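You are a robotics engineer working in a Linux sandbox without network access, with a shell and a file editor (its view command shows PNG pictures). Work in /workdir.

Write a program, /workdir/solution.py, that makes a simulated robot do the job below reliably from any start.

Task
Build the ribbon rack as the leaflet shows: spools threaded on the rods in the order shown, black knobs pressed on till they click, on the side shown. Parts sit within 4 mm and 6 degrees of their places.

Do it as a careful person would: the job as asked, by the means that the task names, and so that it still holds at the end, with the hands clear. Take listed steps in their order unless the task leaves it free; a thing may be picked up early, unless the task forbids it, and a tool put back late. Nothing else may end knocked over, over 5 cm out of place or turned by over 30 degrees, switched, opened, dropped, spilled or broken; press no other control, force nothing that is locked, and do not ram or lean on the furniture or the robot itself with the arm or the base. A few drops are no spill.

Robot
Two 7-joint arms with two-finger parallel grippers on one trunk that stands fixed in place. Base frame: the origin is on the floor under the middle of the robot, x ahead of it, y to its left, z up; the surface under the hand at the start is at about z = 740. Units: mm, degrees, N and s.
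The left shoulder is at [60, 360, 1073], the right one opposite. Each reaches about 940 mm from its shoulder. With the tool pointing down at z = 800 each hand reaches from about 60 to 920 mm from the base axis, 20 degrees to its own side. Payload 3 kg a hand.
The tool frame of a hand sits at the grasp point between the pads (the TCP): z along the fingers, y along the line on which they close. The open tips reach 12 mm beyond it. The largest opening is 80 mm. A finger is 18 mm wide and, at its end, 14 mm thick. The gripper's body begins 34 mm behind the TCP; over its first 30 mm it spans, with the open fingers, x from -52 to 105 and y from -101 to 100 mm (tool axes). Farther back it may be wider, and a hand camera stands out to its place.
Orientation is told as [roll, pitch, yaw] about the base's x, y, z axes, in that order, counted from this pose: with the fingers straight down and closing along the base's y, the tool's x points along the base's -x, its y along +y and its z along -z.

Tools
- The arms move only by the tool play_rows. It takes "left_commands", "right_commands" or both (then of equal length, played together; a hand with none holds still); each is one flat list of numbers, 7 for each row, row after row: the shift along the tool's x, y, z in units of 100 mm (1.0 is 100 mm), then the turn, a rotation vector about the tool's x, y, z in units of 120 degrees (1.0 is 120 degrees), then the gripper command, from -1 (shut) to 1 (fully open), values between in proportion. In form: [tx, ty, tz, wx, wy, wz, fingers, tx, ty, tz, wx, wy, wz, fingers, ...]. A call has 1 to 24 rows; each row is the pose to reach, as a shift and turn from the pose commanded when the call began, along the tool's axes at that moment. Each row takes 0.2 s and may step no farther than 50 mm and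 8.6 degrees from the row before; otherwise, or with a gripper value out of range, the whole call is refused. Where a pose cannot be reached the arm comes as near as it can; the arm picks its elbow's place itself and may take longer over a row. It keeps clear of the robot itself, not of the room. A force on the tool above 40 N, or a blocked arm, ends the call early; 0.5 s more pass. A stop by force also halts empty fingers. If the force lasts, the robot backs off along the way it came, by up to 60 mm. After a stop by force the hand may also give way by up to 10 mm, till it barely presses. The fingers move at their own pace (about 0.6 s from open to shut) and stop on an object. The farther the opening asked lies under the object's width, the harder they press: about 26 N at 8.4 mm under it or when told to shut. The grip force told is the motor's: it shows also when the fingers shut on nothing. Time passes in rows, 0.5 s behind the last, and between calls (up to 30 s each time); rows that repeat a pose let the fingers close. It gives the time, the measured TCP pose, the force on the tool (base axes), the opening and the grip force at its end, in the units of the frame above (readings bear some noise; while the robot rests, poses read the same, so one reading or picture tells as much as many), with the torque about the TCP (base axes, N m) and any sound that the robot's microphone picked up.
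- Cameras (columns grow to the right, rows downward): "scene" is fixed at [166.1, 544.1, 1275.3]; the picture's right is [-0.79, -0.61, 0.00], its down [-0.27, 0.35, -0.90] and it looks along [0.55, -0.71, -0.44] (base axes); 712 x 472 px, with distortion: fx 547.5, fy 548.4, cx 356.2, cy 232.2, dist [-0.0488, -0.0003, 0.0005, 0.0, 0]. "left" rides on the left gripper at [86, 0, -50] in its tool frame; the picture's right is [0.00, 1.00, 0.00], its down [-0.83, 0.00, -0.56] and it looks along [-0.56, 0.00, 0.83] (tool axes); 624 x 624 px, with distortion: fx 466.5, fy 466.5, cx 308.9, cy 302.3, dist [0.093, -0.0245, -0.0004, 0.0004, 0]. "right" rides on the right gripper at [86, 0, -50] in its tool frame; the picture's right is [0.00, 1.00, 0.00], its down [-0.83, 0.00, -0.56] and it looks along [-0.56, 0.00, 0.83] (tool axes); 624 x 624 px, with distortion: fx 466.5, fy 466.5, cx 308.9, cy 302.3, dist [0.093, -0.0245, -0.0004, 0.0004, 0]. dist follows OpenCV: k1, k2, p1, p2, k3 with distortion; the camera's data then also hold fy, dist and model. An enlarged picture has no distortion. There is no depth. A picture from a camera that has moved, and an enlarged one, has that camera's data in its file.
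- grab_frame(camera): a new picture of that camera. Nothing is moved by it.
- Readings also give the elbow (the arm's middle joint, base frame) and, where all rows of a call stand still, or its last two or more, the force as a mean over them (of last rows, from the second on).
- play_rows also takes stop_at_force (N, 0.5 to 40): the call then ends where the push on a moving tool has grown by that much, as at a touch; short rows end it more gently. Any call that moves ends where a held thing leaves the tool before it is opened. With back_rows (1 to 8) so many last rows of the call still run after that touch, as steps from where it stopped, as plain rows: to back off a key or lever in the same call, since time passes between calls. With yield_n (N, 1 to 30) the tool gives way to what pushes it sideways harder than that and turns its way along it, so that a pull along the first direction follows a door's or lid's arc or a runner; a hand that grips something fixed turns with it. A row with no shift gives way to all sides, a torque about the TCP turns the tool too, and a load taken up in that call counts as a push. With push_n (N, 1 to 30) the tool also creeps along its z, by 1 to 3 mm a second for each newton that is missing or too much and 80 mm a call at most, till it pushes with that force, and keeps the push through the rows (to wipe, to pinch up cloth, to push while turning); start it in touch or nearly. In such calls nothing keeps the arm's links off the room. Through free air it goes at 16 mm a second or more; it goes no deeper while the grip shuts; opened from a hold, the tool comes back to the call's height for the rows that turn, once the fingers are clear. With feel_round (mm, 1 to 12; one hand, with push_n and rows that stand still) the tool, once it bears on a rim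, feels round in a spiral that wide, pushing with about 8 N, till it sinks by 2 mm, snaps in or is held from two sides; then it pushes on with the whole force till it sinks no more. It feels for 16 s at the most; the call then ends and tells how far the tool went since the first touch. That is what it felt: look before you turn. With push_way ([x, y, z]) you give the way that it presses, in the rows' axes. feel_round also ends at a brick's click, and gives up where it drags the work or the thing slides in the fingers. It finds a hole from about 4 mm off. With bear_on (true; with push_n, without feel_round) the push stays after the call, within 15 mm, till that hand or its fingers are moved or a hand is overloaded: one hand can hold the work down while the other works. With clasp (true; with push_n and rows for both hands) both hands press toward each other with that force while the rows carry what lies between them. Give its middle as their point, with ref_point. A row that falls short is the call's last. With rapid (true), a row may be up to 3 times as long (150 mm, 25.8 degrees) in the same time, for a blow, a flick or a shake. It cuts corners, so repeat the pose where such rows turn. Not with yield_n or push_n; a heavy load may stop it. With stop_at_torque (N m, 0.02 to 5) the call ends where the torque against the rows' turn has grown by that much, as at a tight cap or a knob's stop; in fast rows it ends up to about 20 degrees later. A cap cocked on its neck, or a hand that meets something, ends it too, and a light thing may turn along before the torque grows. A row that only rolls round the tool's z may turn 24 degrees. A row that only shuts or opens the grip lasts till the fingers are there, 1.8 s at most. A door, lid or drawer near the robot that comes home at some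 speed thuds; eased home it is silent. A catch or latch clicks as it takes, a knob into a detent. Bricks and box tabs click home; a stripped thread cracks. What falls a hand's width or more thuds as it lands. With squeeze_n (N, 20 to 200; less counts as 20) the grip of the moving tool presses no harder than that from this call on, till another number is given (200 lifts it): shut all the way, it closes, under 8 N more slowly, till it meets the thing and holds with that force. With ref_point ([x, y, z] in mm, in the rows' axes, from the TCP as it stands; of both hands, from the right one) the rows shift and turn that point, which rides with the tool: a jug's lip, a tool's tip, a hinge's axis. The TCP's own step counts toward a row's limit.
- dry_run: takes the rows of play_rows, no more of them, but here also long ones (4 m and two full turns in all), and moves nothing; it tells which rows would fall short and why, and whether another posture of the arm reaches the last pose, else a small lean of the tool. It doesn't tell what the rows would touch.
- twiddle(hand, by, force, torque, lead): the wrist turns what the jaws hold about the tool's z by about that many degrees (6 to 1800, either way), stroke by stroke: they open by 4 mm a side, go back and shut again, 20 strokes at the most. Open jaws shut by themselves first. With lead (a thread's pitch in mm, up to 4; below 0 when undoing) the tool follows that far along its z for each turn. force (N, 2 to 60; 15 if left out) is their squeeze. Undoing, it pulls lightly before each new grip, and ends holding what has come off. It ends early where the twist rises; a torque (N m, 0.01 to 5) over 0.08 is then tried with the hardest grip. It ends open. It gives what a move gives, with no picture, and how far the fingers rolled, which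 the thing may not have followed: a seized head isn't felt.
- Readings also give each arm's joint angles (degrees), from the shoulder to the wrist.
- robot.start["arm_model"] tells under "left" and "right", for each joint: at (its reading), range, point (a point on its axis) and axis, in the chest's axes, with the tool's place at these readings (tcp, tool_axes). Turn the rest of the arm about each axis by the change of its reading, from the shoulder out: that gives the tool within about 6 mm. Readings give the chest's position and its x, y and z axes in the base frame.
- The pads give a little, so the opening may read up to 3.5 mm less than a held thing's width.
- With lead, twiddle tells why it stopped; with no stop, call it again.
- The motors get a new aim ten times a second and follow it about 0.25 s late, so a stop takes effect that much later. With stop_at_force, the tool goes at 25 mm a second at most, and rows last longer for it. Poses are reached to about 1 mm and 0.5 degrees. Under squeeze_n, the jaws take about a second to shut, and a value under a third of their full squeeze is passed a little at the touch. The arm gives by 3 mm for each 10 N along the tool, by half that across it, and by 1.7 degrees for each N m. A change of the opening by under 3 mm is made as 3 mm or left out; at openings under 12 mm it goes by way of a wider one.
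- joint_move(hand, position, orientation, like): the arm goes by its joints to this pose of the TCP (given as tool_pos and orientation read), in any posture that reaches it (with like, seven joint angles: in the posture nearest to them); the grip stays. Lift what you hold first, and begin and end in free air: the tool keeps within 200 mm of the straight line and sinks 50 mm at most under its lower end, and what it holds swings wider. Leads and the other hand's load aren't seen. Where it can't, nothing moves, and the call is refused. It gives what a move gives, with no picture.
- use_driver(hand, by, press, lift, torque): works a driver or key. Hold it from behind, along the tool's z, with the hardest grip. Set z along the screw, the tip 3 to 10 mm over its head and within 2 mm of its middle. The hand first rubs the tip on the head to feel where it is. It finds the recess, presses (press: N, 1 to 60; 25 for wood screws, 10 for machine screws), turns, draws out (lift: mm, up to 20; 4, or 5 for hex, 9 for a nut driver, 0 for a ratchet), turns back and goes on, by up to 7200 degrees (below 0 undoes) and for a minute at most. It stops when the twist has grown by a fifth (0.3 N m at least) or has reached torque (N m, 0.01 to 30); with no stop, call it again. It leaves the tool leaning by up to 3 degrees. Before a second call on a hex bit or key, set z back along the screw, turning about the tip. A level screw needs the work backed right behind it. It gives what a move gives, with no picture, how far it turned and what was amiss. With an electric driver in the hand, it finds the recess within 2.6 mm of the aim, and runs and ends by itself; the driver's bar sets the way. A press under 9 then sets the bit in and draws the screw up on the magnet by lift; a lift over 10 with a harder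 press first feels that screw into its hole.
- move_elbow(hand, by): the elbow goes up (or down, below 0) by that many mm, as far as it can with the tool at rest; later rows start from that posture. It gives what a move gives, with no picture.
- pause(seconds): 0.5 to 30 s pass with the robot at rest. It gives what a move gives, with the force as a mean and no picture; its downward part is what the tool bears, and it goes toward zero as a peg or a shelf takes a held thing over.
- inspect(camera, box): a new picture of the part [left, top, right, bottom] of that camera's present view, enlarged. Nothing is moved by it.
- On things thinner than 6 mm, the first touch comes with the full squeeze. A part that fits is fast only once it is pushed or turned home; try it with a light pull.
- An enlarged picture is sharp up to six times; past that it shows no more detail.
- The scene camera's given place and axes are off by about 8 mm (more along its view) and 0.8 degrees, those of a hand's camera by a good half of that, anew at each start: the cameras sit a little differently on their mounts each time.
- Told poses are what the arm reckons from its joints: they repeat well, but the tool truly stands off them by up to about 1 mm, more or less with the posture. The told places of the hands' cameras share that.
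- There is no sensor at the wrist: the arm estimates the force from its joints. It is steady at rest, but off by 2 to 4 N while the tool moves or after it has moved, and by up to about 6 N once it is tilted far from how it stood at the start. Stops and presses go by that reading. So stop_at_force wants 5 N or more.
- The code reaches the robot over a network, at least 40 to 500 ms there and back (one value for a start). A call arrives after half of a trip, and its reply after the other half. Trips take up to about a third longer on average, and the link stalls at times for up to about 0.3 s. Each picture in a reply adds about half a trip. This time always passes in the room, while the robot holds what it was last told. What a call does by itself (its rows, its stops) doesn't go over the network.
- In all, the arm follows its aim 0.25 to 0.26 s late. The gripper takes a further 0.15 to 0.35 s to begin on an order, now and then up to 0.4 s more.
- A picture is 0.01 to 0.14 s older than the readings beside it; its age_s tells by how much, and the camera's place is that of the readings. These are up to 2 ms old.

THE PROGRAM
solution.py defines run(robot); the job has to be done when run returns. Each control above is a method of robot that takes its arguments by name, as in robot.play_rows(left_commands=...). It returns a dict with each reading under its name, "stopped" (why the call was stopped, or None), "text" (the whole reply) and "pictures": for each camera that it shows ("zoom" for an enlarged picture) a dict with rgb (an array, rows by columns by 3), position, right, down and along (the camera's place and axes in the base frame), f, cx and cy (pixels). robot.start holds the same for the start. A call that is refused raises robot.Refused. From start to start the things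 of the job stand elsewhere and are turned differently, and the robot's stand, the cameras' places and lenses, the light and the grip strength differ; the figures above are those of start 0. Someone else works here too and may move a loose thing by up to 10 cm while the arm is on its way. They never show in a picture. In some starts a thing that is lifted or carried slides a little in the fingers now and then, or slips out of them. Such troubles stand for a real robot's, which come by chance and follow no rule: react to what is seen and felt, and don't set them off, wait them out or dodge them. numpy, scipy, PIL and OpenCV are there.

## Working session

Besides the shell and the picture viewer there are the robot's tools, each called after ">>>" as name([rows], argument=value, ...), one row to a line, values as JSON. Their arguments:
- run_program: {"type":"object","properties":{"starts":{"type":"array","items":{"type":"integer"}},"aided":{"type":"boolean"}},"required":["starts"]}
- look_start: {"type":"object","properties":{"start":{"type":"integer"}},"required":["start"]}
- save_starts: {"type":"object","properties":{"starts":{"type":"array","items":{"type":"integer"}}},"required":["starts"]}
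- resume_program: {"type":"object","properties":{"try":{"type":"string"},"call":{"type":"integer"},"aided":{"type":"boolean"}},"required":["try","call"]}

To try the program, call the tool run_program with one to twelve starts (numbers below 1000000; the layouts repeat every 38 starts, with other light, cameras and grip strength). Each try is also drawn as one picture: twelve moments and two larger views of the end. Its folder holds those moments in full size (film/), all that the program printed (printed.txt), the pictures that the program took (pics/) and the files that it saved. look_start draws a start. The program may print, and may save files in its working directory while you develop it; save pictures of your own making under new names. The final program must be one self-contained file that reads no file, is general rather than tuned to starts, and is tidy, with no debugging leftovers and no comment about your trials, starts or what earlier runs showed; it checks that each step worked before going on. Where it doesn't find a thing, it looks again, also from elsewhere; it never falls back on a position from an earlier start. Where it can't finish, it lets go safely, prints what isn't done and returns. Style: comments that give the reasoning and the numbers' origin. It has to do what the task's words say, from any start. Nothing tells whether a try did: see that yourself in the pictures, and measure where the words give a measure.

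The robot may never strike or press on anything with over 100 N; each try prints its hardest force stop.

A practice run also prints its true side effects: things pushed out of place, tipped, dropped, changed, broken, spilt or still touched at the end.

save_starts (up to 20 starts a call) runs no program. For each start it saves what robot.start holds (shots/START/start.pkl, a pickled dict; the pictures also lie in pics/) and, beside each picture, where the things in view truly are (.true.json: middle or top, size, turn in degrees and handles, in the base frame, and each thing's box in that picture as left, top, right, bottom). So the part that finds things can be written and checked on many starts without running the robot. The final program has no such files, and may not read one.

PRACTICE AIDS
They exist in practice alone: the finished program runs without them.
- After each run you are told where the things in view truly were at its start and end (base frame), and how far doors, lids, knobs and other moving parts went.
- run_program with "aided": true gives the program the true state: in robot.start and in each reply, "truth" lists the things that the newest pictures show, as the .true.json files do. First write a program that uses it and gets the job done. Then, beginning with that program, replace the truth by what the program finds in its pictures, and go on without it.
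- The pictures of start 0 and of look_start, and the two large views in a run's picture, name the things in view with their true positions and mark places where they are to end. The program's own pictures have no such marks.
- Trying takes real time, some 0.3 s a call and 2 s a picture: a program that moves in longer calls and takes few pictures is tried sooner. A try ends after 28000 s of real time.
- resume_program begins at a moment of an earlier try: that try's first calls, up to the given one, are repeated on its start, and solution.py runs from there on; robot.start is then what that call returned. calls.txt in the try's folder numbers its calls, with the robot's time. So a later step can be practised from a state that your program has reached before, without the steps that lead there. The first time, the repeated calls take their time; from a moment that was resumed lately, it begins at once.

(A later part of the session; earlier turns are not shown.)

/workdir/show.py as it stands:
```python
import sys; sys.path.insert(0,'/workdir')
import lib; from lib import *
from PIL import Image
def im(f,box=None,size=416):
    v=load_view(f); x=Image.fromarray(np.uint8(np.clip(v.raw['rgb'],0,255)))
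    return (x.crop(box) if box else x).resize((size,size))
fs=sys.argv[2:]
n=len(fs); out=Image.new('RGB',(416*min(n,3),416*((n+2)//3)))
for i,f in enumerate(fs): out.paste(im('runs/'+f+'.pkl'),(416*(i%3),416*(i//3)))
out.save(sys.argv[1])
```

```bash
cd /workdir && grep -n "loaded rod\|TIP" runs/050_start25/log.txt | cut -c1-220 | head -30; N=$(grep -n "pick loaded rod" runs/050_start25/log.txt | head -1 | cut -d: -f1); sed -n "$((N-3)),$((N+40))p" runs/050_start25/log.txt | cut -c1-220
```

```text
819:pick loaded rod left cost 4.1 [  0.   1.  92.  69. -69.  69.] 72 tool z [ 0.71  0.71 -0.  ] t 614.3
825:   confirm loaded rod support 0.78 share 0.97 True moved [-0.4 -1.4 -0.4  0.1  0.1 -0. ] at [616.4  71.  832.2]
828:   confirm loaded rod support 0.82 share 0.98 True moved [-0.4  0.4 -0.2 -0.2  0.1 -1.6] at [616.2  70.3 832. ]
831:TIP 7 y 1.0
834:   hold loaded rod support 0.66 share 0.43 moved [-1.36 -0.43  2.3   0.   -0.22 -0.34]
836:TROUBLE the loaded rod has slipped out of the left hand
863:   hunt loaded rod [613.  65. 830.] z [-0.04 -0.01  1.  ] 0.13 [(np.float32(0.18), np.float64(0.95), False), (np.float32(0.07), np.float64(0.94), False), (np.float32(0.14), np.float64(0.94), False)] True
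867:   hunt loaded rod [682. -42. 830.] z [-0.    1.    0.03] 0.34 [(np.float32(0.31), np.float64(0.75), False), (np.float32(0.35), np.float64(0.73), False), (np.float32(0.35), np.float64(0.54), False)] True
871:   hunt loaded rod [655. -52. 787.] z [-0.01  1.    0.04] 0.34 [(np.float32(0.31), np.float64(0.97), False), (np.float32(0.33), np.float64(0.89), False), (np.float32(0.43), np.float64(0.58), False)] True
875:   hunt loaded rod [720. -40. 812.] z [-0.92  0.19  0.35] 0.27 [(np.float32(0.42), np.float64(0.72), False), (np.float32(0.12), np.float64(0.6), False), (np.float32(0.24), np.float64(0.34), False)] True
879:   hunt loaded rod [679. -68. 814.] z [-0.25  0.79  0.56] 0.29 [(np.float32(0.24), np.float64(0.89), False), (np.float32(0.36), np.float64(0.66), False), (np.float32(0.29), np.float64(0.56), False)] True
902:   hunt loaded rod [615.  66. 831.] z [-0.01 -0.01  1.  ] 0.14 [(np.float32(0.2), np.float64(0.95), False), (np.float32(0.08), np.float64(0.9), False), (np.float32(0.13), np.float64(0.92), False)] True
906:   hunt loaded rod [676. -47. 846.] z [ 0.01 -1.   -0.04] 0.31 [(np.float32(0.41), np.float64(0.71), False), (np.float32(0.33), np.float64(0.76), False), (np.float32(0.09), np.float64(0.4), False)] False
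910:   hunt loaded rod [657. -66. 784.] z [ 0.01  1.   -0.01] 0.33 [(np.float32(0.35), np.float64(0.83), False), (np.float32(0.31), np.float64(0.69), False), (np.float32(0.34), np.float64(0.42), False)] True
914:   hunt loaded rod [638. -13. 861.] z [-0.16  0.72  0.67] 0.22 [(np.float32(0.24), np.float64(0.81), False), (np.float32(0.21), np.float64(0.95), False), (np.float32(0.24), np.float64(0.3), False)] False
918:   hunt loaded rod [716. -41. 812.] z [ 0.92 -0.02  0.4 ] 0.26 [(np.float32(0.24), np.float64(0.85), False), (np.float32(0.29), np.float64(0.61), False), (np.float32(0.24), np.float64(0.43), False)] False
950:   hunt loaded rod [626.  69. 833.] z [-0.09 -0.03  1.  ] 0.22 [(np.float32(0.29), np.float64(0.5), False), (np.float32(0.15), np.float64(0.34), False), (np.float32(0.26), np.float64(0.34), False)] True
954:   hunt loaded rod [883.  80. 895.] z [ 0.68  0.74 -0.02] 0.26 [(np.float32(0.07), np.float64(0.14), False), (np.float32(0.36), np.float64(0.53), False), (np.float32(0.19), np.float64(0.4), False)] True
958:   hunt loaded rod [832. -37. 792.] z [ 0.03 -1.   -0.05] 0.27 [(np.float32(0.27), np.float64(0.74), False), (np.float32(0.33), np.float64(0.75), False), (np.float32(0.1), np.float64(0.24), False)] True
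962:   hunt loaded rod [874. -57. 842.] z [-0.82 -0.2   0.53] 0.32 [(np.float32(0.38), np.float64(0.69), False), (np.float32(0.11), np.float64(0.32), False), (np.float32(0.34), np.float64(0.14), False)] True
966:   hunt loaded rod [904. -54. 797.] z [-0.64 -0.43  0.63] 0.34 [(np.float32(0.47), np.float64(0.46), False), (np.float32(0.36), np.float64(0.11), False), (np.float32(0.17), np.float64(0.33), False)] True
993:   hunt loaded rod [777. -39. 848.] z [-0. -1.  0.] 0.0 [(0.0, np.float64(0.0), False), (0.0, np.float64(0.0), False), (0.0, np.float64(0.0), False)] True
997:   hunt loaded rod [724. 381. 811.] z [ 0.99 -0.12  0.03] 0.19 [(np.float32(0.21), np.float64(1.0), False), (np.float32(0.15), np.float64(0.37), False), (np.float32(0.18), np.float64(0.52), False)] False
1001:   hunt loaded rod [724. 381. 811.] z [ 0.99 -0.12  0.03] 0.19 [(np.float32(0.21), np.float64(1.0), False), (np.float32(0.15), np.float64(0.37), False), (np.float32(0.18), np.float64(0.52), False)] False
1005:   hunt loaded rod [748. 362. 820.] z [-0.83 -0.17  0.54] 0.24 [(np.float32(0.23), np.float64(0.66), False), (np.float32(0.33), np.float64(0.31), False), (np.float32(0.14), np.float64(0.28), False)] False
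1009:   hunt loaded rod [748. 362. 820.] z [-0.83 -0.17  0.54] 0.24 [(np.float32(0.23), np.float64(0.66), False), (np.float32(0.33), np.float64(0.31), False), (np.float32(0.14), np.float64(0.28), False)] False
1040:   hunt loaded rod [779. -42. 852.] z [ 0.1  -0.99 -0.09] 0.18 [(np.float32(0.29), np.float64(0.45), False), (np.float32(0.07), np.float64(0.29), False), (np.float32(0.13), np.float64(0.17), False)] True
1044:   hunt loaded rod [748. -88. 892.] z [-1.   -0.09 -0.02] 0.29 [(np.float32(0.37), np.float64(0.52), False), (np.float32(0.24), np.float64(0.33), False), (np.float32(0.24), np.float64(0.4), False)] True
1048:   hunt loaded rod [ 712. -100.  799.] z [1.   0.   0.04] 0.34 [(np.float32(0.3), np.float64(0.96), False), (np.float32(0.46), np.float64(0.73), False), (np.float32(0.27), np.float64(0.9), False)] False
1052:   hunt loaded rod [729. -72. 858.] z [0.76 0.03 0.65] 0.24 [(np.float32(0.36), np.float64(0.66), False), (np.float32(0.12), np.float64(0.6), False), (np.float32(0.2), np.float64(0.62), False)] True
  rows left [615.4  70.1 968.1] err [-0.2  0.1  0.   0.1 -0.2  0.1] F [0.2 1.1 1.5] gap 0.0 [ 33  20  -6 108   3  52  26]  
CHECKPOINT 13 call 314 t 614.3 clock 1515
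costs [4.1]
pick loaded rod left cost 4.1 [  0.   1.  92.  69. -69.  69.] 72 tool z [ 0.71  0.71 -0.  ] t 614.3
  swing left [530.4  70.9 982.4] err [-0.1  0.1 -0.  -0.  -0.1  0. ] gap 0.0 [ 52  20  -9 108 -35  80  -7] dq 1.6 t 640.8 
  swing left [561.1  16.2 901.2] err [ 0.1 -0.2 -0.3 -0.1  0.  -0.1] gap 0.0 [ 69  44 -16 104 -74  87 -35] dq 1.0 t 642.5 
  swing left [561.5  16.2 840.9] err [-0.2  0.1 -0.   0.1  0.  -0.1] gap 0.0 [ 69  53 -16  99 -72  86 -32] dq 0.4 t 643.6 
  fingers left 72 -> 72.2 grip 0.1 F [-2.   3.1  9.6] 
  view v081 call 319 seen-aim [-0.04  0.09 -0.18] [-0.12 -0.04  0.02]
   confirm loaded rod support 0.78 share 0.97 True moved [-0.4 -1.4 -0.4  0.1  0.1 -0. ] at [616.4  71.  832.2]
  rows left [587.8  42.4 840.7] err [-0.1  0.   0.5  0.   0.1  0. ] F [-2.1  1.9  8.2] gap 72.2 [ 66  52 -18 100 -74  83 -31] {'stop_at_force': 10.0} 
  view v082 call 321 seen-aim [ 0.17 -0.04 -0.54] [-0.02  0.01  0.05]
   confirm loaded rod support 0.82 share 0.98 True moved [-0.4  0.4 -0.2 -0.2  0.1 -1.6] at [616.2  70.3 832. ]
  rows left [615.1  70.2 840.4] err [-0.1 -0.6  0.1  0.1 -0.1  0. ] F [-1.7  1.9  7.2] gap 72.2 [ 64  52 -20 102 -78  78 -30] {'stop_at_force': 10.0} 
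  fingers left 0 -> 54.2 grip 24.0 F [-1.8  2.   7. ] 
TIP 7 y 1.0
  rows left [615.2  69.3 903.5] err [-0.3  0.1 -0.3 -0.1  0.   0. ] F [-1.8  0.1  1.7] gap 54.2 [ 43  25  -9 114 -50  45 -64]  
  view v083 call 325 seen-aim [ 0.01  0.45 -0.59] [-0.1   0.01 -0.03]
   hold loaded rod support 0.66 share 0.43 moved [-1.36 -0.43  2.3   0.   -0.22 -0.34]
  swing left [614.7  66.8 905.1] err [-54.3 -78.9  62.1  14.1  -9.9 -62.4] gap 8.7 [ 43  25  -9 113 -50  46 -64] dq 50.6 t 657.0 {'stopped': 'stopped (left hand): the held thing left the tool; the commanded pose is now t
TROUBLE the loaded rod has slipped out of the left hand
  fingers left 12.0 -> 12.1 grip 0.0 F [-0.6  1.1  4.2] 
  swing left [535.4  60.7 980.9] err [ 0.   0.6  0.4 -0.1 -0.1 -0.1] gap 12.1 [ 38  10  -6 119   4  55  29] dq 2.3 t 665.7 
  view v084 call 331 seen-aim [-0.24  0.58 -0.04] [ 0.16 -0.15  0.02]
  swing left [577.7  -5.8 981.4] err [-0.2 -0.1 -0.1 -0.1  0.1 -0.1] gap 12.1 [ 43  20 -10 106   9  54  94] dq 1.3 t 668.3 
  view v085 call 333 seen-aim [ 0.35 -0.15  0.24] [0.04 0.11 0.05]
  swing left [577.6 126.3 981.2] err [ 0.1  0.1  0.1 -0.1 -0.   0. ] gap 12.1 [ 25  11   0 118  -4  55 -38] dq 0.2 t 672.5 
  view v086 call 335 seen-aim [-0.03  0.39 -0.09] [ 0.15 -0.1   0.04]
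    ratio [0.35 0.84 0.57]
   confirm green support 1.0 share 1.0 True moved [-0.  -0.   0.1 -0.7  1.5  0. ] at [548.8  67.4 756.5]
   confirm orange support 0.0 share 1.0 False moved [ 0.  0.  0. -0.  0. -0.] at [623.7 170.5 759. ]
   confirm knob support 0.0 share 1.0 False moved [-0.  0.  0.  0.  0. -0.] at [734.5 247.8 761. ]
   spot spool [638.3  56.1 765.7] support 0.38 share 0.92 False
   spot spool [862.5 -84.  756.6] support 0.22 share 0.68 False
   spot spool [856.4 -81.1 760.6] support 0.21 share 0.66 False
   spot spool [525.3 118.2 759.3] support 0.15 share 0.97 False
    ratio [0.35 0.82 0.56]
   confirm green support 0.89 share 1.0 True moved [ 0.2 -0.3 -0.1  0.3 -1.3 -0. ] at [549.1  67.1 756.4]
   spot knob [761.5 365.1 752. ] support 0.57 share 0.82 False
   spot knob [601.1  43.4 764.1] support 0.47 share 1.0 False
   spot knob [742.7 353.3 756. ] support 0.6 share 1.0 False
    ratio [0.35 0.83 0.56]
   confirm green support 0.89 share 1.0 True moved [-0.2  0.6 -0.1  0.6 -0.2  0. ] at [548.9  67.7 756.3]
   spot spool [856.3 -84.6 761. ] support 0.25 share 0.51 False
```

```bash
cd /workdir && sed -n 795,836p runs/050_start25/log.txt | cut -c1-330; python show.py v/a.png 050_start25/v081 050_start25/v082 050_start25/v083 050_start25/v084 050_start25/v085 050_start25/v086
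```

```text
  rows left [619.1  74.1 927.2] err [ 0.1  0.1  0.3 -0.1  0.   0.1] F [0.3 4.2 0.3] gap 22.9 [   8   38    9   89   37   83 -133]  
  rows left [620.   74.2 923.8] err [-9.7  0.7 -9.1 -0.1  0.   0. ] F [-0.2  4.4  2.7] gap 22.9 [   8   39    9   88   36   83 -133] {'stop_at_force': 7} {'stopped': 'stopped in row 4 (left hand): the force on the tool changed by as much as was asked; the commanded pose now li'}
ONTO knob [0. 0. 0.] 11.3
  rows left [618.8  74.2 940.3] err [-0.4 -0.8  0.8  0.   0.   0. ] F [-1.5  3.2 -0.3] gap 22.9 [   8   37    9   89   36   84 -132]  
  view v079 call 303 seen-aim [-0.84  0.3  -0.73] [ 0.03  0.01 -0.01]
   hold knob support 0.94 share 0.74 moved [ 0.04  0.02 -0.02  0.04  0.06 -0.05]
   confirm rod support 0.8 share 0.14 True moved [-0.1 -0.3  0.1 -0.   0.1 -0. ] at [615.2  70.1 822.1]
  rows left [618.1  74.6 927.1] err [ 0.2 -1.   0.6  0.   0.2  0.1] F [0.6 3.4 1.1] gap 22.9 [   8   38    9   89   36   83 -133]  
  rows left [618.3  73.8 914. ] err [-3.1 -0.3 -1.6  0.   0.1  0.1] F [1.1 1.9 3.5] gap 22.9 [   8   39    9   89   36   82 -134] {'stop_at_force': 7} {'stopped': 'stopped in row 7 (left hand): the force on the tool changed by as much as was asked; the commanded pose now li'}
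ONTO knob [0. 0. 0.] 1.4
  fingers left 31 -> 30.7 grip 0.0 F [1.2 2.  2. ] 
  rows left [658.6 114.4 962.5] err [ 0.8 -0.2  0.  -0.1  0.1 -0.1] F [-1.9  4.2  0.6] gap 30.7 [   5   41    8   78   34   91 -132]  
  view v080 call 308 seen-aim [ 0.39  0.79 -1.21] [ 0.08 -0.08  0.1 ]
   confirm knob support 0.89 share 1.0 True moved [ 0.2 -0.5 -0.6  0.  -0.4  0. ] at [614.8  69.7 900.7]
CHECKPOINT 12 call 308 t 599.4 clock 1484
  swing left [636.4  95.  946.5] err [ 0.2  0.1 -0.3 -0.1 -0.3 -0.1] gap 30.7 [ 18  30   2  93  18  72 -52] dq 0.3 t 602.6 
  swing left [615.1  70.5 968.3] err [ 0.1  0.5 -0.2  0.1 -0.2  0.1] gap 30.7 [ 34  20  -7 108   3  52  26] dq 2.7 t 605.3 
  fingers left 0 -> 0.0 grip 18.4 F [-0.4  2.4  1.8] 
  rows left [615.   70.4 932.5] err [ 0.2  0.4 -0.4  0.1 -0.2  0.1] F [-0.8  1.4  2.3] gap 0.0 [ 33  22  -6 110   3  48  25] {'stop_at_force': 10.0} 
  rows left [617.5  68.5 927.7] err [ -2.3  -1.5 -13.6   0.4  -0.6   0.1] F [-1.9  2.8 26.7] gap 0.0 [ 33  23  -6 109   3  47  25] {'stop_at_force': 32.0} {'heard': 'snap'}
PRESS -0.43261910585988517 [-1.9, 2.8, 26.7] ['snap']
  rows left [615.4  70.1 968.1] err [-0.2  0.1  0.   0.1 -0.2  0.1] F [0.2 1.1 1.5] gap 0.0 [ 33  20  -6 108   3  52  26]  
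CHECKPOINT 13 call 314 t 614.3 clock 1515
costs [4.1]
pick loaded rod left cost 4.1 [  0.   1.  92.  69. -69.  69.] 72 tool z [ 0.71  0.71 -0.  ] t 614.3
  swing left [530.4  70.9 982.4] err [-0.1  0.1 -0.  -0.  -0.1  0. ] gap 0.0 [ 52  20  -9 108 -35  80  -7] dq 1.6 t 640.8 
  swing left [561.1  16.2 901.2] err [ 0.1 -0.2 -0.3 -0.1  0.  -0.1] gap 0.0 [ 69  44 -16 104 -74  87 -35] dq 1.0 t 642.5 
  swing left [561.5  16.2 840.9] err [-0.2  0.1 -0.   0.1  0.  -0.1] gap 0.0 [ 69  53 -16  99 -72  86 -32] dq 0.4 t 643.6 
  fingers left 72 -> 72.2 grip 0.1 F [-2.   3.1  9.6] 
  view v081 call 319 seen-aim [-0.04  0.09 -0.18] [-0.12 -0.04  0.02]
   confirm loaded rod support 0.78 share 0.97 True moved [-0.4 -1.4 -0.4  0.1  0.1 -0. ] at [616.4  71.  832.2]
  rows left [587.8  42.4 840.7] err [-0.1  0.   0.5  0.   0.1  0. ] F [-2.1  1.9  8.2] gap 72.2 [ 66  52 -18 100 -74  83 -31] {'stop_at_force': 10.0} 
  view v082 call 321 seen-aim [ 0.17 -0.04 -0.54] [-0.02  0.01  0.05]
   confirm loaded rod support 0.82 share 0.98 True moved [-0.4  0.4 -0.2 -0.2  0.1 -1.6] at [616.2  70.3 832. ]
  rows left [615.1  70.2 840.4] err [-0.1 -0.6  0.1  0.1 -0.1  0. ] F [-1.7  1.9  7.2] gap 72.2 [ 64  52 -20 102 -78  78 -30] {'stop_at_force': 10.0} 
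  fingers left 0 -> 54.2 grip 24.0 F [-1.8  2.   7. ] 
TIP 7 y 1.0
  rows left [615.2  69.3 903.5] err [-0.3  0.1 -0.3 -0.1  0.   0. ] F [-1.8  0.1  1.7] gap 54.2 [ 43  25  -9 114 -50  45 -64]  
  view v083 call 325 seen-aim [ 0.01  0.45 -0.59] [-0.1   0.01 -0.03]
   hold loaded rod support 0.66 share 0.43 moved [-1.36 -0.43  2.3   0.   -0.22 -0.34]
  swing left [614.7  66.8 905.1] err [-54.3 -78.9  62.1  14.1  -9.9 -62.4] gap 8.7 [ 43  25  -9 113 -50  46 -64] dq 50.6 t 657.0 {'stopped': 'stopped (left hand): the held thing left the tool; the commanded pose is now the measured one', 'heard': 'pop, thud, thud, thud, thud', 'stopped (left hand)': 'the held thing left the tool
TROUBLE the loaded rod has slipped out of the left hand
```

View /workdir/v/a.png

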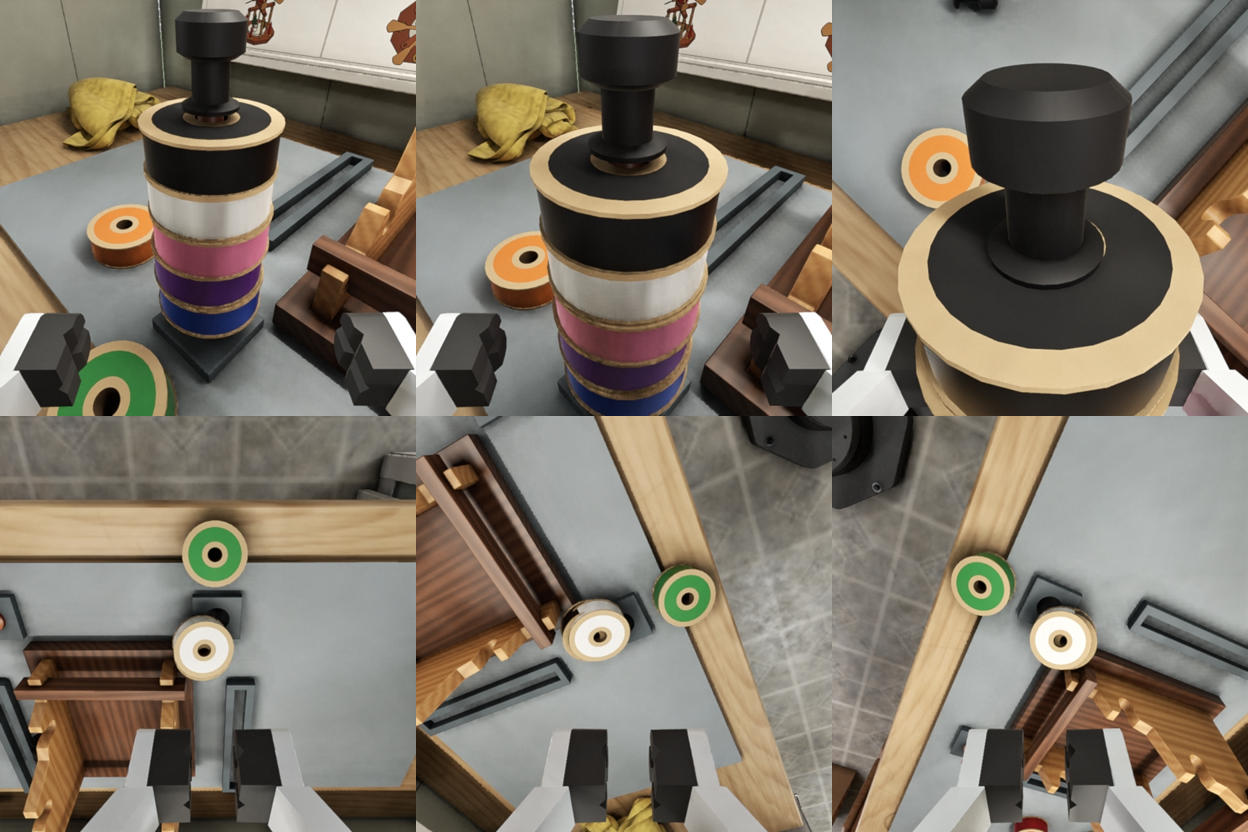

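```bash
cd /workdir && cat src/p6_stock.py
```

```text
# --------------------------------------------------------------------------
# Keeping track of the parts
# --------------------------------------------------------------------------

GROUND = ('mat', 'bench')
# A label's colour over that of the card around it, which takes the light and the cast out.
LABELS = {'red': (0.88, 0.27, 0.36), 'orange': (1.07, 0.74, 0.47), 'yellow': (1.10, 1.14, 0.65),
          'green': (0.36, 0.83, 0.56), 'teal': (0.30, 0.93, 1.19), 'blue': (0.28, 0.46, 1.21),
          'purple': (0.52, 0.31, 1.09), 'pink': (1.11, 0.87, 1.35), 'white': (1.16, 1.34, 1.77),
          'black': (0.20, 0.22, 0.28)}
# How far from where it was seen a part may be taken up again, as x, y, z and turns about them.
# Spools and knobs may lean over the mat's edge.
SPREADS = {'base': (4, 4, 0.7, 0.2, 0.2, 2), 'rail': (9, 4, 1, 1, 1, 2),
           'spool': (4, 4, 2, 6, 6, 0.01), 'knob': (3, 3, 3, 4, 12, 0.01),
           'side': (2, 2, 1, 1, 0.3, 0.5), 'rod': (2, 2, 1, 1.5, 1.5, 0.01),
           'loaded rod': (3, 3, 3, 2, 2, 0.01), 'layout': (4, 4, 4, 0.4, 0.4, 1)}
# The share of edges borne out: a part in plain view has over 0.8, a look-alike up to 0.7.
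SURE, LIKELY = 0.78, 0.55
FALLEN = 0.62      # for several views together, which never agree quite as well
# How a fallen part may lie, as (step of yaw, pitches, rolls): level, or else leaning.
ATTITUDES = {'side': [(5, [0], [0, 90, -90]), (6, [0, 10, -10], range(-105, 106, 15))],
             'rail': [(4, [0], [0, 90]), (5, range(8, 65, 8), [0, 90])],
             'spool': [(15, [0, 90], [0]), (20, range(15, 76, 15), [0])],
             'knob': [(15, [0, 90, 180], [0]), (20, [50, 70, 115, 135], [0])],
             'loaded rod': [(5, [0, 90], [0]), (5, range(50, 83, 8), [0])]}


def label_colour(view, spool):
    """The name of the colour on the face that the view shows."""
    face = 10 * np.sign(carry(inv(spool.at), view.pose[:3, 3])[2])
    points = [carry(spool.at, ring(radius, face, 48)) for radius in (17, 25.4)]
    shown = view.shows(points[0]) & view.shows(points[1])
    if not shown.any():
        return None
    label, card = (view.colour(p[shown]) + 5 for p in points)
    log('    ratio', label / card)  #DBG
    # A bright picture clips, so colours are only compared up to 245.
    return min(LABELS, key=lambda name: np.linalg.norm(
        np.log(np.minimum(label, 245) / np.minimum(card * LABELS[name], 245))))


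def looks_right(edges, least):
    """Are the edges there, and has the thing the colour that it should?"""
    view, thing = edges.view, edges.thing
    if edges.support < least:
        return False
    if thing.name in LABELS:
        return label_colour(view, thing) == thing.name
    if thing.kind == 'knob':
        shade = view.colours(edges.pixels[None] * 0.7 + edges.pixels.mean(0) * 0.3)[0]
        return np.median(shade, 0).max() < 0.6 * np.median(view.image)
    if thing.kind == 'rail':
        # Wooden; and if its outline leaves doubt, it must not run on like a strip of the bench.
        def along(*xs):
            return carry(thing.at, [(x, 0, 10) for x in xs]) + (0, 0, 6)

        red, _, blue = view.colour(along(*range(-70, 71, 10)))
        steps = [np.log((view.colour(along(72 * end)) + 10) / (view.colour(along(94 * end)) + 10))
                 for end in (1, -1) if view.shows(along(72 * end, 94 * end)).all()]
        ends = edges.support > 0.86 or all(np.linalg.norm(step) > 0.15 for step in steps)
        return red > 1.05 * blue and ends
    return True


def joint_support(matches):
    """The share of a thing's edges that several views bear out; nothing if they show few."""
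    counts = np.array([len(edges.points) for edges in matches])
    if sum(edges.share for edges in matches) < 0.3 * len(matches):
        return 0.0
    return counts @ [edges.support for edges in matches] / counts.sum()


class Stock(Ways):
    """Finds the parts and keeps their places up to date."""

    def __init__(self, robot):
        super().__init__(robot)
        self.mat = self.base = None
        self.rods = []
        # The parts whose places are not known.
        self.astray = ([Thing('spool', None, colour) for colour in LABELS]
                       + [Thing(kind, None) for kind in ('rail', 'rail', 'knob', 'knob')])

    def named(self, name):
        return [part for part in self.parts + self.astray if part.name == name]

    def lose(self, part):
        part.join(None)
        self.parts.remove(part)
        self.astray.append(part)

    def regain(self, part, at):
        part.at = at
        self.astray.remove(part)
        self.parts.append(part)
        log('   found', part.name, (inv(self.mat.at) @ np.r_[part.middle, 1])[:3].round(1), 'x', part.at[:3, 0].round(2), 'z', part.at[:3, 2].round(2))  #DBG

    def in_the_way(self):
        """What may hide something from a camera."""
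        return self.parts + [thing for thing in self.furniture if thing.kind in ('stand', 'holder')]

    def level_at(self, point):
        """The height of the mat, or of the bench beside it."""
        x, y, _ = carry(inv(self.mat.at), point)
        return MAT_Z if MAT_X[0] < x < MAT_X[1] and MAT_Y[0] < y < MAT_Y[1] else BENCH_Z

    def levelled(self, part):
        """The nearest pose in which the part would rest on the mat, the bench or the base."""
        up, foot = part.at[2, :3], part.middle
        if part.kind in BOARDS or abs(up[2]) > 0.7:
            level_up = up * (np.abs(up) == np.abs(up).max())
        else:
            level_up = np.r_[unit(up[:2]), 0]
            if part.kind == 'knob':      # it lies on its head; the mat's edge may prop its flange
                foot, flange = carry(part.at, [(0, 0, 10), (0, 0, KNOB_LENGTH)])
                level_up[2] = 0.3 * (self.level_at(flange) > self.level_at(foot))
        R = part.at[:3, :3] @ Rotation.align_vectors([up], [level_up])[0].as_matrix()
        T = pose(R, part.middle) @ shift(*-middle_of(part.kind))
        levels = [self.level_at(foot)]
        if clearance(np.array([(*foot[:2], MAT_Z + 9)]), 0, [self.base]) < 0:
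            levels = [MAT_Z + BASE_TOP] + [MAT_Z + SLOT_FLOOR] * (part.kind == 'side')
        return raised(T, min(levels - carry(T, SKINS[part.kind])[:, 2].min(), key=abs))

    def rest(self, edges):
        """One view tells height poorly, so a loose part that nearly lies level is taken to."""
        part = edges.thing
        if part.kind in ('base', 'rod') or part.carrier or part.witnesses:
            return edges
        twin = Thing(part.kind, self.levelled(part))
        if not part.is_at(twin.at, 6, 12 if part.kind == 'knob' else 5):
            return edges
        rested = fit(twin, edges.view, [other for other in self.in_the_way() if other is not part],
                     (3, 3, 0.1, 0.1, 0.1, 3), shift(*twin.middle))
        if rested.support < edges.support - 0.2:
            return edges
        part.at, rested.thing = twin.at, part
        return rested

    def spot(self, view, kind):
        """Level parts of this kind that the view shows and that are not known, as matched edges."""
        known = self.in_the_way()
        if kind == 'spool':
            guesses = [[T] for T in Plan(view, MAT_Z + 20).likely_places(kind, 10, [0], 12)]
        elif kind == 'knob':
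            guesses = []
            for spot in Plan(view, MAT_Z + 10, known).dark_spots():
                x, y, _ = carry(inv(self.mat.at), spot)
                if BENCH_FRONT - 10 < x < MAT_X[1] and abs(y) < MAT_Y[1] + 30 and len(guesses) < 8:
                    p = [*spot[:2], self.level_at(spot)]
                    # A spot lies nearer to a lying knob's head than to its flange.
                    lying = [Thing(kind, resting(kind, p, yaw) @ shift(z=4))
                             for yaw in range(0, 360, 30)]
                    guesses.append([self.levelled(knob) for knob in lying]
                                   + [shift(*p), raised(shift(*p), KNOB_LENGTH) @ turn('x', 180)])
        else:
            plan = Plan(view, MAT_Z + 20, known)
            guesses = [[T] for T in plan.likely_places(kind, 20, np.arange(-90, 90, 2.5), 6)]
        found = []
        for poses in guesses:
            if self.is_taken(Thing(kind, poses[0]), found):
                continue
            fits = [fit(Thing(kind, T), view, known, SPREADS[kind]) for T in poses]
            edges = self.rest(max(fits, key=lambda edges: edges.support))
            if kind == 'rail' and edges.support > LIKELY:
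                edges = self.slide_along(edges, known)
            log('   spot', kind, edges.thing.middle.round(1), 'support', round(edges.support, 2), 'share', round(edges.share, 2), looks_right(edges, SURE))  #DBG
            if edges.share > 0.6 and looks_right(edges, SURE):
                found += [] if self.is_taken(edges.thing, found) else [edges]
        return sorted(found, key=lambda edges: -edges.support)

    def is_taken(self, thing, found=()):
        """Would the thing lie in another, or off the bench?"""
        others = self.in_the_way() + [edges.thing for edges in found]
        x, y, _ = carry(inv(self.mat.at), thing.middle)
        return (not (BENCH_FRONT - 15 < x < 190 and abs(y) < 560)
                or clearance(thing.middle[None], 0, others) < 3)

    def slide_along(self, edges, others):
        """A rail's long edges also fit where it has slid along them, so try other places too."""
        rail, best = edges.thing, edges
        for x in sorted(range(-108, 109, 9), key=abs) if edges.support < 0.93 else ():
            twin = Thing('rail', rail.at @ shift(x))
            found = fit(twin, edges.view, [other for other in others if other is not rail],
                        (3, 0.7, 0.3, 0.2, 0.1, 0.5), twin.at)
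            if found.support > best.support + 0.06 and found.share > 0.7 * edges.share:
                best = found
        log('   along', round(edges.support, 2), round(best.support, 2), untwist(inv(rail.at) @ best.thing.at).round(1))  #DBG
        rail.at, best.thing = best.thing.at, rail
        return best

    def confirm(self, part, view, spread=None):
        """Refit a part: True if it is there, False if it is gone, None if the view cannot tell."""
        before = part.at
        edges = self.rest(fit_views(part, [view] + part.witnesses, self.in_the_way(),
                                    SPREADS[part.kind] if spread is None else spread)[0])
        if part.kind == 'rail' and not part.carrier and not part.witnesses:
            edges = self.slide_along(edges, self.in_the_way())
        there = looks_right(edges, LIKELY)
        log('   confirm', part.name, 'support', round(edges.support, 2), 'share', round(edges.share, 2), there, 'moved', untwist(inv(before) @ part.at).round(1), 'at', part.middle.round(1))  #DBG
        if not there or len(edges.points) < 30:
            part.at = before
            return False if edges.share > 0.6 else None
        return True

    def take_stock(self, view, *but):
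        """Strike off the small parts that are gone from their places, and add those that show."""
        for part in self.things(*but):
            if part.kind in SMALL_PARTS and not part.carrier:
                in_view = Edges(view, part, self.in_the_way()).share > 0.8
                if in_view and self.confirm(part, view) is False:
                    self.lose(part)
        for kind in SMALL_PARTS:
            if any(part.kind == kind for part in self.astray):
                for edges in self.spot(view, kind):
                    name = label_colour(view, edges.thing) if kind == 'spool' else kind
                    for part in [part for part in self.astray if part.name == name][:1]:
                        self.regain(part, edges.thing.at)

    # ---- the first look round

    def find_mat(self, view):
        """Place the mat by its edges, holders and stands, and with it the room."""
        places = Plan(view, MAT_Z + 6).likely_places('layout', 6, np.arange(-5, 5.5, 1), 4)
        fits = [fit(Thing('layout', T), view, [], SPREADS['layout']) for T in places]
        best = max(fits, key=lambda edges: edges.support * min(edges.share, 0.4), default=None)
        log('   mat', np.round([(e.support, e.share) for e in fits], 2).tolist())  #DBG
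        if best is None or best.support < 0.5 or best.share < 0.25:
            return False
        self.lay_out(flat_pose(*best.thing.at[:2, 3], MAT_Z, heading(best.thing.at[:3, 0])))
        return True

    def lay_out(self, M):
        """Set down all that goes with the mat's pose."""
        self.mat = Thing('mat', M)
        self.furniture = ([self.mat] + [Thing(kind, M) for kind in ('bench', 'room', 'cloths')]
                          + [Thing('stand', M @ shift(y=y)) for y in STANDS]
                          + [Thing('holder', M @ shift(x, y)) for x, y in HOLDERS])
        self.base = Thing('base', M @ shift(x=-20))
        self.rods = [Thing('rod', M @ shift(x, y)) for x, y in HOLDERS]
        self.parts = [self.base, *self.rods] + [Thing('side', M @ shift(y=y)) for y in STANDS]
        self.bad_ground = [Thing('before the mat', M), Thing('over the rack', self.base.at)]
        self.bad_ground[1].join(self.base)
        self.lane = carry(M, [(-200, y, 0) for y in (-140, 0, 140)])
        for arm in self.arms:
            arm.parked = arm.posture_over(M[1, 3] + 420 * arm.outward)

    def find_base(self, view, ahead):
        """Find the base, with what is built on it; of its two like ends, take that lying ahead."""
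        base, before, found = self.base, self.base.at, []
        others = [thing for thing in self.in_the_way() if base not in (thing, thing.carrier)]
        plan = Plan(view, MAT_Z + BASE_TOP, others)
        for base.at in plan.likely_places('base', BASE_TOP, ahead + np.arange(-90, 90, 2.5), 6):
            edges = fit(base, view, self.in_the_way(), SPREADS['base'])
            log('   spot base', base.middle.round(1), round(heading(base.at[:3, 0]), 1), 'support', round(edges.support, 2), 'share', round(edges.share, 2))  #DBG
            if edges.share > 0.25 and edges.support > 0.65:
                found.append((edges.support, base.at))
        base.at = max(found, key=lambda pair: pair[0], default=(0, before))[1]
        return bool(found)

    def calibrate(self, arm, views):
        """Find how the camera sits on the hand: each spool must lie at one place in all views."""
        spools, matches = [], []
        for view in views:
            for edges in self.spot(view, 'spool'):
                name = edges.thing.name = label_colour(view, edges.thing)
                same = [spool for spool in spools if spool.name == name
                        and np.linalg.norm(spool.middle - edges.thing.middle) < 25]
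                spools += [] if same else [edges.thing]
                # Keep the matched points where they are on the spool as it was first seen.
                edges.thing = (same or [edges.thing])[0]
                matches.append(edges)
        for _ in range(2):
            guesses = []
            for spool in spools:
                if angle_between(spool.at[:3, 2], Z_AXIS) < 3:
                    spool.at = shift(*spool.middle[:2], MAT_Z + SPOOL_HEIGHT / 2)
                    guesses.append(Guess(spool, (9, 9, 0.5, 0.3, 0.3, 0.01)))
                else:
                    guesses.append(Guess(spool, (9, 9, 5, 5, 5, 0.01)))
            adjust(guesses, matches, arm)
            log('  calibrated', arm.side, arm.mount, [round(float(np.median(np.abs(e.misses))), 2) for e in matches])  #DBG
            # A spool that was moved between two views does not fit, and is left out.
            matches = [edges for edges in matches if np.median(np.abs(edges.misses)) < 1]
        return len(matches) - len({edges.thing for edges in matches}) >= 4

    def overviews(self, arms):
        """Pictures of the middle of the mat, and of each arm's own half from several sides."""
        for arm, (x, y, distance, yaw, slant) in itertools.product(arms, (
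                (-135, 20, 390, 0, 20), (-80, 270, 350, 0, 24), (-70, 270, 330, -50, 30),
                (-70, 270, 320, 60, 30), (-100, 280, 230, 20, 20))):
            targets = carry(self.mat.at, [(x - back, y * arm.outward, 0) for back in (0, 30, 60)])
            poses = [camera_pose(target, distance, yaw * arm.outward, slant) for target in targets]
            if not arm.held and self.go_to(arm, poses):
                yield arm.look()

    def first_look(self):
        """Find the mat, set up both cameras and take stock."""
        left, right = self.arms
        for arm, x, y in ((left, 640, -40), (right, 640, -40), (left, 660, 60), (right, 660, -140)):
            if self.go_to(arm, [camera_pose(np.array([x, y, MAT_Z]), 410, 0, 20)]):
                if self.find_mat(arm.look()):
                    break
        else:
            raise Trouble('the mat with the kit is nowhere to be seen')
        views = {}
        for arm in (arm, arm.partner):
            views[arm] = list(self.overviews([arm]))
            if not self.calibrate(arm, views[arm]):
                raise Trouble(f'the {arm.side} camera sees too few spools to be set up')
        self.find_mat(views[arm][0])
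        # The rack is built with its tall end to the back or, on a crosswise base, to the right.
        if not any(self.find_base(view, -45) for view in views[left] + views[right]):
            raise Trouble('the base is nowhere to be seen')
        for pair in itertools.zip_longest(views[left], views[right]):
            for view in filter(None, pair):
                self.take_stock(view)

    # ---- parts that have fallen or were moved

    def nearest_arms(self, point):
        return sorted(self.arms, key=lambda arm: np.linalg.norm(arm.tool[:3, 3] - point))

    def views_of(self, point, distance, yaws, slants=(45, 35)):
        """Pictures of a point from aslant, along those of these headings that an arm manages."""
        for arm, yaw in itertools.product(self.nearest_arms(point), yaws):
            poses = [camera_pose(point, distance, yaw, slant) for slant in slants]
            if not arm.held and self.go_to(arm, poses):
                yield arm.look()

    def guesses(self, part, views, centre):
        """Lists of poses that a fallen part may have, those that are cheapest to find first."""
        yield list(part.haunts.values())
        ground = [thing for thing in self.things() if thing.kind != 'room']
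        # It may also have slid under something that stands out from the rack or a rod.
        reliefs = [Relief(centre, things)
                   for things in (ground, [thing for thing in ground if not thing.carrier])]
        for step, pitches, rolls in ATTITUDES[part.kind]:
            attitudes = [turn('z', yaw) @ turn('y', pitch) @ turn('x', roll) for yaw, pitch, roll
                         in itertools.product(range(0, 360, step), pitches, rolls)]
            for relief in reliefs:
                yield [T for view in views
                       for T in relief.likely_poses(view, part.kind, attitudes, 6)]

    def refine(self, part, views, at):
        """Fit a twin of the part to the views, starting from this pose."""
        twin = Thing(part.kind, at, part.name)
        for spread in ((4, 4, 4, 5, 5, 4), (1.5, 1.5, 1.5, 1.5, 1.5, 1.5)):
            matches = fit_views(twin, views, self.in_the_way(), spread)
        return matches

    def right_way_round(self, part, views, matches):
        """A rail differs from its upturned self only by the notches, a rod by its knob's colour."""
        at = matches[0].thing.at
        upturned = at @ shift(*2 * middle_of(part.kind)) @ turn('x', 180)
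        if part.kind == 'rail':
            return max(matches, self.refine(part, views, upturned), key=joint_support)
        if part.kind == 'loaded rod':
            head, knob = (sum(view.colour(carry(T, ring(5, 7))).sum() for view in views)
                          for T in (at, upturned))
            matches[0].thing.at = at if knob < head else upturned
        return matches

    def could_rest(self, thing):
        """Does it lie free, and touch other things on all sides of its middle?"""
        skin, things = thing.skin[::2], self.things()
        gaps = np.min([solid.distance(carry(inv(other.at), skin))
                       for other in things for solid in other.solids], 0)
        reach = (skin[gaps < 5] - thing.middle) @ ring(1, 0, 8).T
        return not self.is_taken(thing) and (reach > -8).any(0).all()

    def hunt(self, part, centre):
        """Look from three sides for a part that may lie anyhow near this point."""
        centre = np.array([*centre[:2], MAT_Z + 20])
        views = list(itertools.islice(
            self.views_of(centre, 310, (0, 65, -65, 35, -35, 100, -100), (30, 20, 40)), 3))
        for view in views:
            self.take_stock(view)
        if part not in self.astray or len(views) < 2:
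            return
        for count, poses in enumerate(self.guesses(part, views, centre)):
            fits = [self.refine(part, views, T) for T in poses]
            for matches in sorted(fits, key=joint_support, reverse=True):
                twin = matches[0].thing
                log('   hunt', part.name, twin.middle.round(), 'z', twin.at[:3, 2].round(2), round(joint_support(matches), 2), [(round(e.support, 2), round(e.share, 2), looks_right(e, LIKELY)) for e in matches], self.could_rest(twin))  #DBG
                if joint_support(matches) < FALLEN:
                    break
                if (any(looks_right(edges, LIKELY) for edges in matches)
                        and (count == 0 or self.could_rest(twin))):
                    self.regain(part, self.right_way_round(part, views, matches)[0].thing.at)
                    part.witnesses = [] if part.is_at(self.levelled(part), 3, 3) else views
                    return

    def seek(self, part):
        """Find a part that is astray: where it was last, else anywhere on the mat."""
        if part.at is not None:
            self.hunt(part, part.middle)
        views = self.overviews(self.arms)
        while part in self.astray and part.kind in SMALL_PARTS and (view := next(views, None)):
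            self.take_stock(view)
        tiles = carry(self.mat.at, box((-170, -10), (-290, -100, 100, 290), (0,)))
        if part.at is not None:
            tiles = sorted(tiles, key=lambda centre: np.linalg.norm(centre - part.middle))
        for centre in tiles:
            if part in self.astray:
                self.hunt(part, centre)
```

```bash
cd /workdir && sed -n 626,660p runs/050_start13/log.txt | cut -c1-200; grep -n "def fit\b" -A48 src/p4_vision.py; grep -n "def fit_views" -A48 src/p4_vision.py | head -80
```

```text
    ratio [1.09 0.87 1.25]
   confirm pink support 0.94 share 0.87 True moved [-0.1 -0.7 -0.1 -0.1  0.1  0. ] at [575.2 118.6 829.6]
CHECKPOINT 9 call 202 t 390.1 clock 896
costs [3.62]
pick white right cost 3.6 [   0.    0.    7. -115.  115.   22.] 74 tool z [ 0.32 -0.19 -0.93] t 364.9
  swing left [ 540.9  294.9 1001.6] err [ 0.1 -0.1  0.   0.3  0.  -0.2] gap 63.2 [ 13  -5  -5 136   0  50  23] dq 5.8 t 395.2 
  swing left [ 449.8  425.7 1029.9] err [ 0.2 -0.4  0.1  0.1 -0.1  0. ] gap 63.2 [ -9 -24  -1 150   0  54  -9] dq 0.5 t 396.8 
  swing right [ 633.8 -403.7  974.7] err [-0.2  0.1  0.3 -0.   0.1 -0.1] gap 63.2 [-10   8   8 125 -24  41  31] dq 1.2 t 398.8 
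  swing right [ 767.1 -321.9  836.2] err [-0.6  0.2 -0.5  0.1  0.1  0.1] gap 63.2 [ -8  41  12 101 -45  27  68] dq 2.4 t 400.7 
  fingers right 74 -> 74.2 grip 0.0 F [-1.4 -0.8  0. ] 
  view v055 call 208 seen-aim [0.07 0.39 0.23] [ 0.04  0.17 -0.1 ]
    ratio [1.22 1.47 2.  ]
   confirm white support 0.94 share 1.0 True moved [-1.2 -2.3 -0.1  0.  -0.  -4.6] at [ 789.6 -333.7  759. ]
TROUBLE the white does not lie as it seemed to
costs [4.38]
pick white right cost 4.4 [   0.    0.    7. -115.  115.   22.] 65 tool z [ 0.32 -0.19 -0.93] t 406.6
  fingers right 65 -> 65.2 grip 0.1 F [-1.5 -0.9  0.1] 
  swing right [ 765.6 -320.   835.5] err [-0.5 -0.1  0.2  0.1  0.1  0.1] gap 65.2 [-14  42  19 100 -52  30  72] dq 0.3 t 412.1 
  view v056 call 213 seen-aim [ 0.09 -0.27  0.03] [ 0.03  0.16 -0.1 ]
    ratio [1.23 1.49 2.04]
   confirm white support 0.91 share 1.0 True moved [ 0.1  0.2 -0.  -0.   0.  -4.4] at [ 789.8 -333.9  759. ]
TROUBLE the white does not lie as it seemed to
costs [4.3]
pick white right cost 4.3 [   0.    0.    7. -115.  115.   22.] 65 tool z [ 0.32 -0.19 -0.93] t 416.8
  view v057 call 216 seen-aim [ 0.11 -0.14 -0.01] [ 0.06  0.17 -0.09]
    ratio [1.22 1.48 2.  ]
   confirm white support 0.93 share 1.0 True moved [ 0.   0.1  0.   0.  -0.   4. ] at [ 789.9 -334.   759. ]
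  rows right [ 776.8 -327.6  803.3] err [-0.5 -0.  -0.1  0.2  0.2  0.2] F [-1.4  1.3  0.7] gap 65.2 [-14  47  18  96 -53  27  69] {'stop_at_force': 10.0} 
  view v058 call 218 seen-aim [ 0.53  0.01 -0.06] [ 0.06  0.18 -0.14]
    ratio [1.16 1.39 1.88]
   confirm white support 0.76 share 1.0 True moved [ 0.1 -1.4 -0.  -0.  -0.   6.6] at [ 788.6 -333.4  758.9]
TROUBLE the white does not lie as it seemed to
costs [4.61]
pick white right cost 4.6 [   0.    0.    7. -115.  115.   22.] 65 tool z [ 0.32 -0.19 -0.93] t 427.8
  swing right [ 764.3 -319.6  835.1] err [ 0.  -0.2  0.4  0.1  0.1  0. ] gap 65.2 [-13  42  18 100 -51  29  72] dq 0.7 t 432.9 
329:def fit(thing, view, others, spread, frame=None):
330-    return fit_views(thing, [view], others, spread, frame)[0]
331-
332-
333-class Plan:
334-    """A view redrawn from above at one level, over the part of the bench that it shows."""
335-    CELL = 1.5
336-
337-    def __init__(self, view, level, known=()):
338-        eye = view.pose[:3, 3]
339-        coarse = np.stack(np.meshgrid(np.arange(400, 940, 3.0), np.arange(-640, 560, 3.0), [level],
340-                                      indexing='ij'), -1)[:, :, 0]
341-        # What is known already is left out, down to the mat.
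342-        deep = eye + (coarse - eye) * (eye[2] - MAT_Z) / (eye[2] - level)
343-        clear = view.shows(deep.reshape(-1, 3), known).reshape(coarse.shape[:2])
344-        left, top, width, height = cv2.boundingRect(cv2.dilate(np.uint8(clear), np.ones((21, 21))))
345-        part = slice(top, top + max(height, 1)), slice(left, left + max(width, 1))
346-        self.clear = clear[part].repeat(2, 0).repeat(2, 1)
347-        cells = np.dstack([*np.indices(self.clear.shape), np.zeros(self.clear.shape)])
348-        self.points = coarse[top, left] + self.CELL * cells
349-        pixels_per_cell = self.CELL * view.f / abs(eye[2] - level)
350-        self.image = view.colours(view.project(self.points),
351-                                  cv2.GaussianBlur(view.image, (0, 0), 0.3 * pixels_per_cell))
352-
353-    def likely_places(self, kind, top, yaws, count):
354-        """Where the edges of a thing's upper face, at this height in its frame, fit best.
355-
356-        An edge is written as a complex number with twice its direction, so that a plain
357-        correlation rewards edges that run the right way and punishes those across.
358-        """
359-        field = edge_field(self.image).conj() * self.clear      # a plan's x counts rows
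360-        field = cv2.GaussianBlur(np.float32(np.dstack([field.real, field.imag])), (0, 0), 0.8)
361-        points, directions = EDGES[kind]
362-        upper = np.abs(points[:, 2] - top) < (7 if kind == 'layout' else 0.1)
363-        half = int(np.hypot(*points[:, :2].T).max() / self.CELL) + 2
364-        merits = []
365-        for yaw in yaws:
366-            R = turn('z', yaw)
367-            at = np.rint(carry(R, points[upper])[:, :2] / self.CELL).astype(int) + half
368-            way = (carry(R, directions[upper])[:, :2] @ [1, 1j]) ** 2
369-            pattern = np.zeros((2 * half + 1, 2 * half + 1, 2), np.float32)
370-            np.add.at(pattern, tuple(at.T), np.c_[way.real, way.imag] / upper.sum())
371-            merits.append(sum(cv2.filter2D(field[..., k], -1, pattern[..., k],
372-                                           borderType=cv2.BORDER_CONSTANT) for k in (0, 1)))
373-        merit, turns = np.max(merits, 0), np.argmax(merits, 0)
374-        peaks = np.argwhere((merit == cv2.dilate(merit, np.ones((13, 13)))) & (merit > 0.05))
375-        peaks = sorted(map(tuple, peaks), key=lambda peak: -merit[peak])[:count]
376-        return [flat_pose(*(self.points[peak] - [0, 0, top]), yaws[turns[peak]]) for peak in peaks]
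377-
312:def fit_views(thing, views, others, spread, frame=None):
313-    """Move the thing to where the views show it, and return its matched edges in each."""
314-    guess = Guess(thing, spread, frame)
315-    for reach in (None, 5, 3, 2):
316-        matches = [Edges(view, thing, others) for view in views]
317-        seen = [edges for edges in matches if len(edges.points) >= 12]
318-        if not seen:
319-            break
320-        if reach is None:
321-            search(guess, seen)
322-        else:
323-            for edges in seen:
324-                edges.match(reach)
325-            adjust([guess], seen)
326-    return matches
327-
328-
329-def fit(thing, view, others, spread, frame=None):
330-    return fit_views(thing, [view], others, spread, frame)[0]
331-
332-
333-class Plan:
334-    """A view redrawn from above at one level, over the part of the bench that it shows."""
335-    CELL = 1.5
336-
337-    def __init__(self, view, level, known=()):
338-        eye = view.pose[:3, 3]
339-        coarse = np.stack(np.meshgrid(np.arange(400, 940, 3.0), np.arange(-640, 560, 3.0), [level],
340-                                      indexing='ij'), -1)[:, :, 0]
341-        # What is known already is left out, down to the mat.
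342-        deep = eye + (coarse - eye) * (eye[2] - MAT_Z) / (eye[2] - level)
343-        clear = view.shows(deep.reshape(-1, 3), known).reshape(coarse.shape[:2])
344-        left, top, width, height = cv2.boundingRect(cv2.dilate(np.uint8(clear), np.ones((21, 21))))
345-        part = slice(top, top + max(height, 1)), slice(left, left + max(width, 1))
346-        self.clear = clear[part].repeat(2, 0).repeat(2, 1)
347-        cells = np.dstack([*np.indices(self.clear.shape), np.zeros(self.clear.shape)])
348-        self.points = coarse[top, left] + self.CELL * cells
349-        pixels_per_cell = self.CELL * view.f / abs(eye[2] - level)
350-        self.image = view.colours(view.project(self.points),
351-                                  cv2.GaussianBlur(view.image, (0, 0), 0.3 * pixels_per_cell))
352-
353-    def likely_places(self, kind, top, yaws, count):
354-        """Where the edges of a thing's upper face, at this height in its frame, fit best.
355-
356-        An edge is written as a complex number with twice its direction, so that a plain
357-        correlation rewards edges that run the right way and punishes those across.
358-        """
359-        field = edge_field(self.image).conj() * self.clear      # a plan's x counts rows
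360-        field = cv2.GaussianBlur(np.float32(np.dstack([field.real, field.imag])), (0, 0), 0.8)
```

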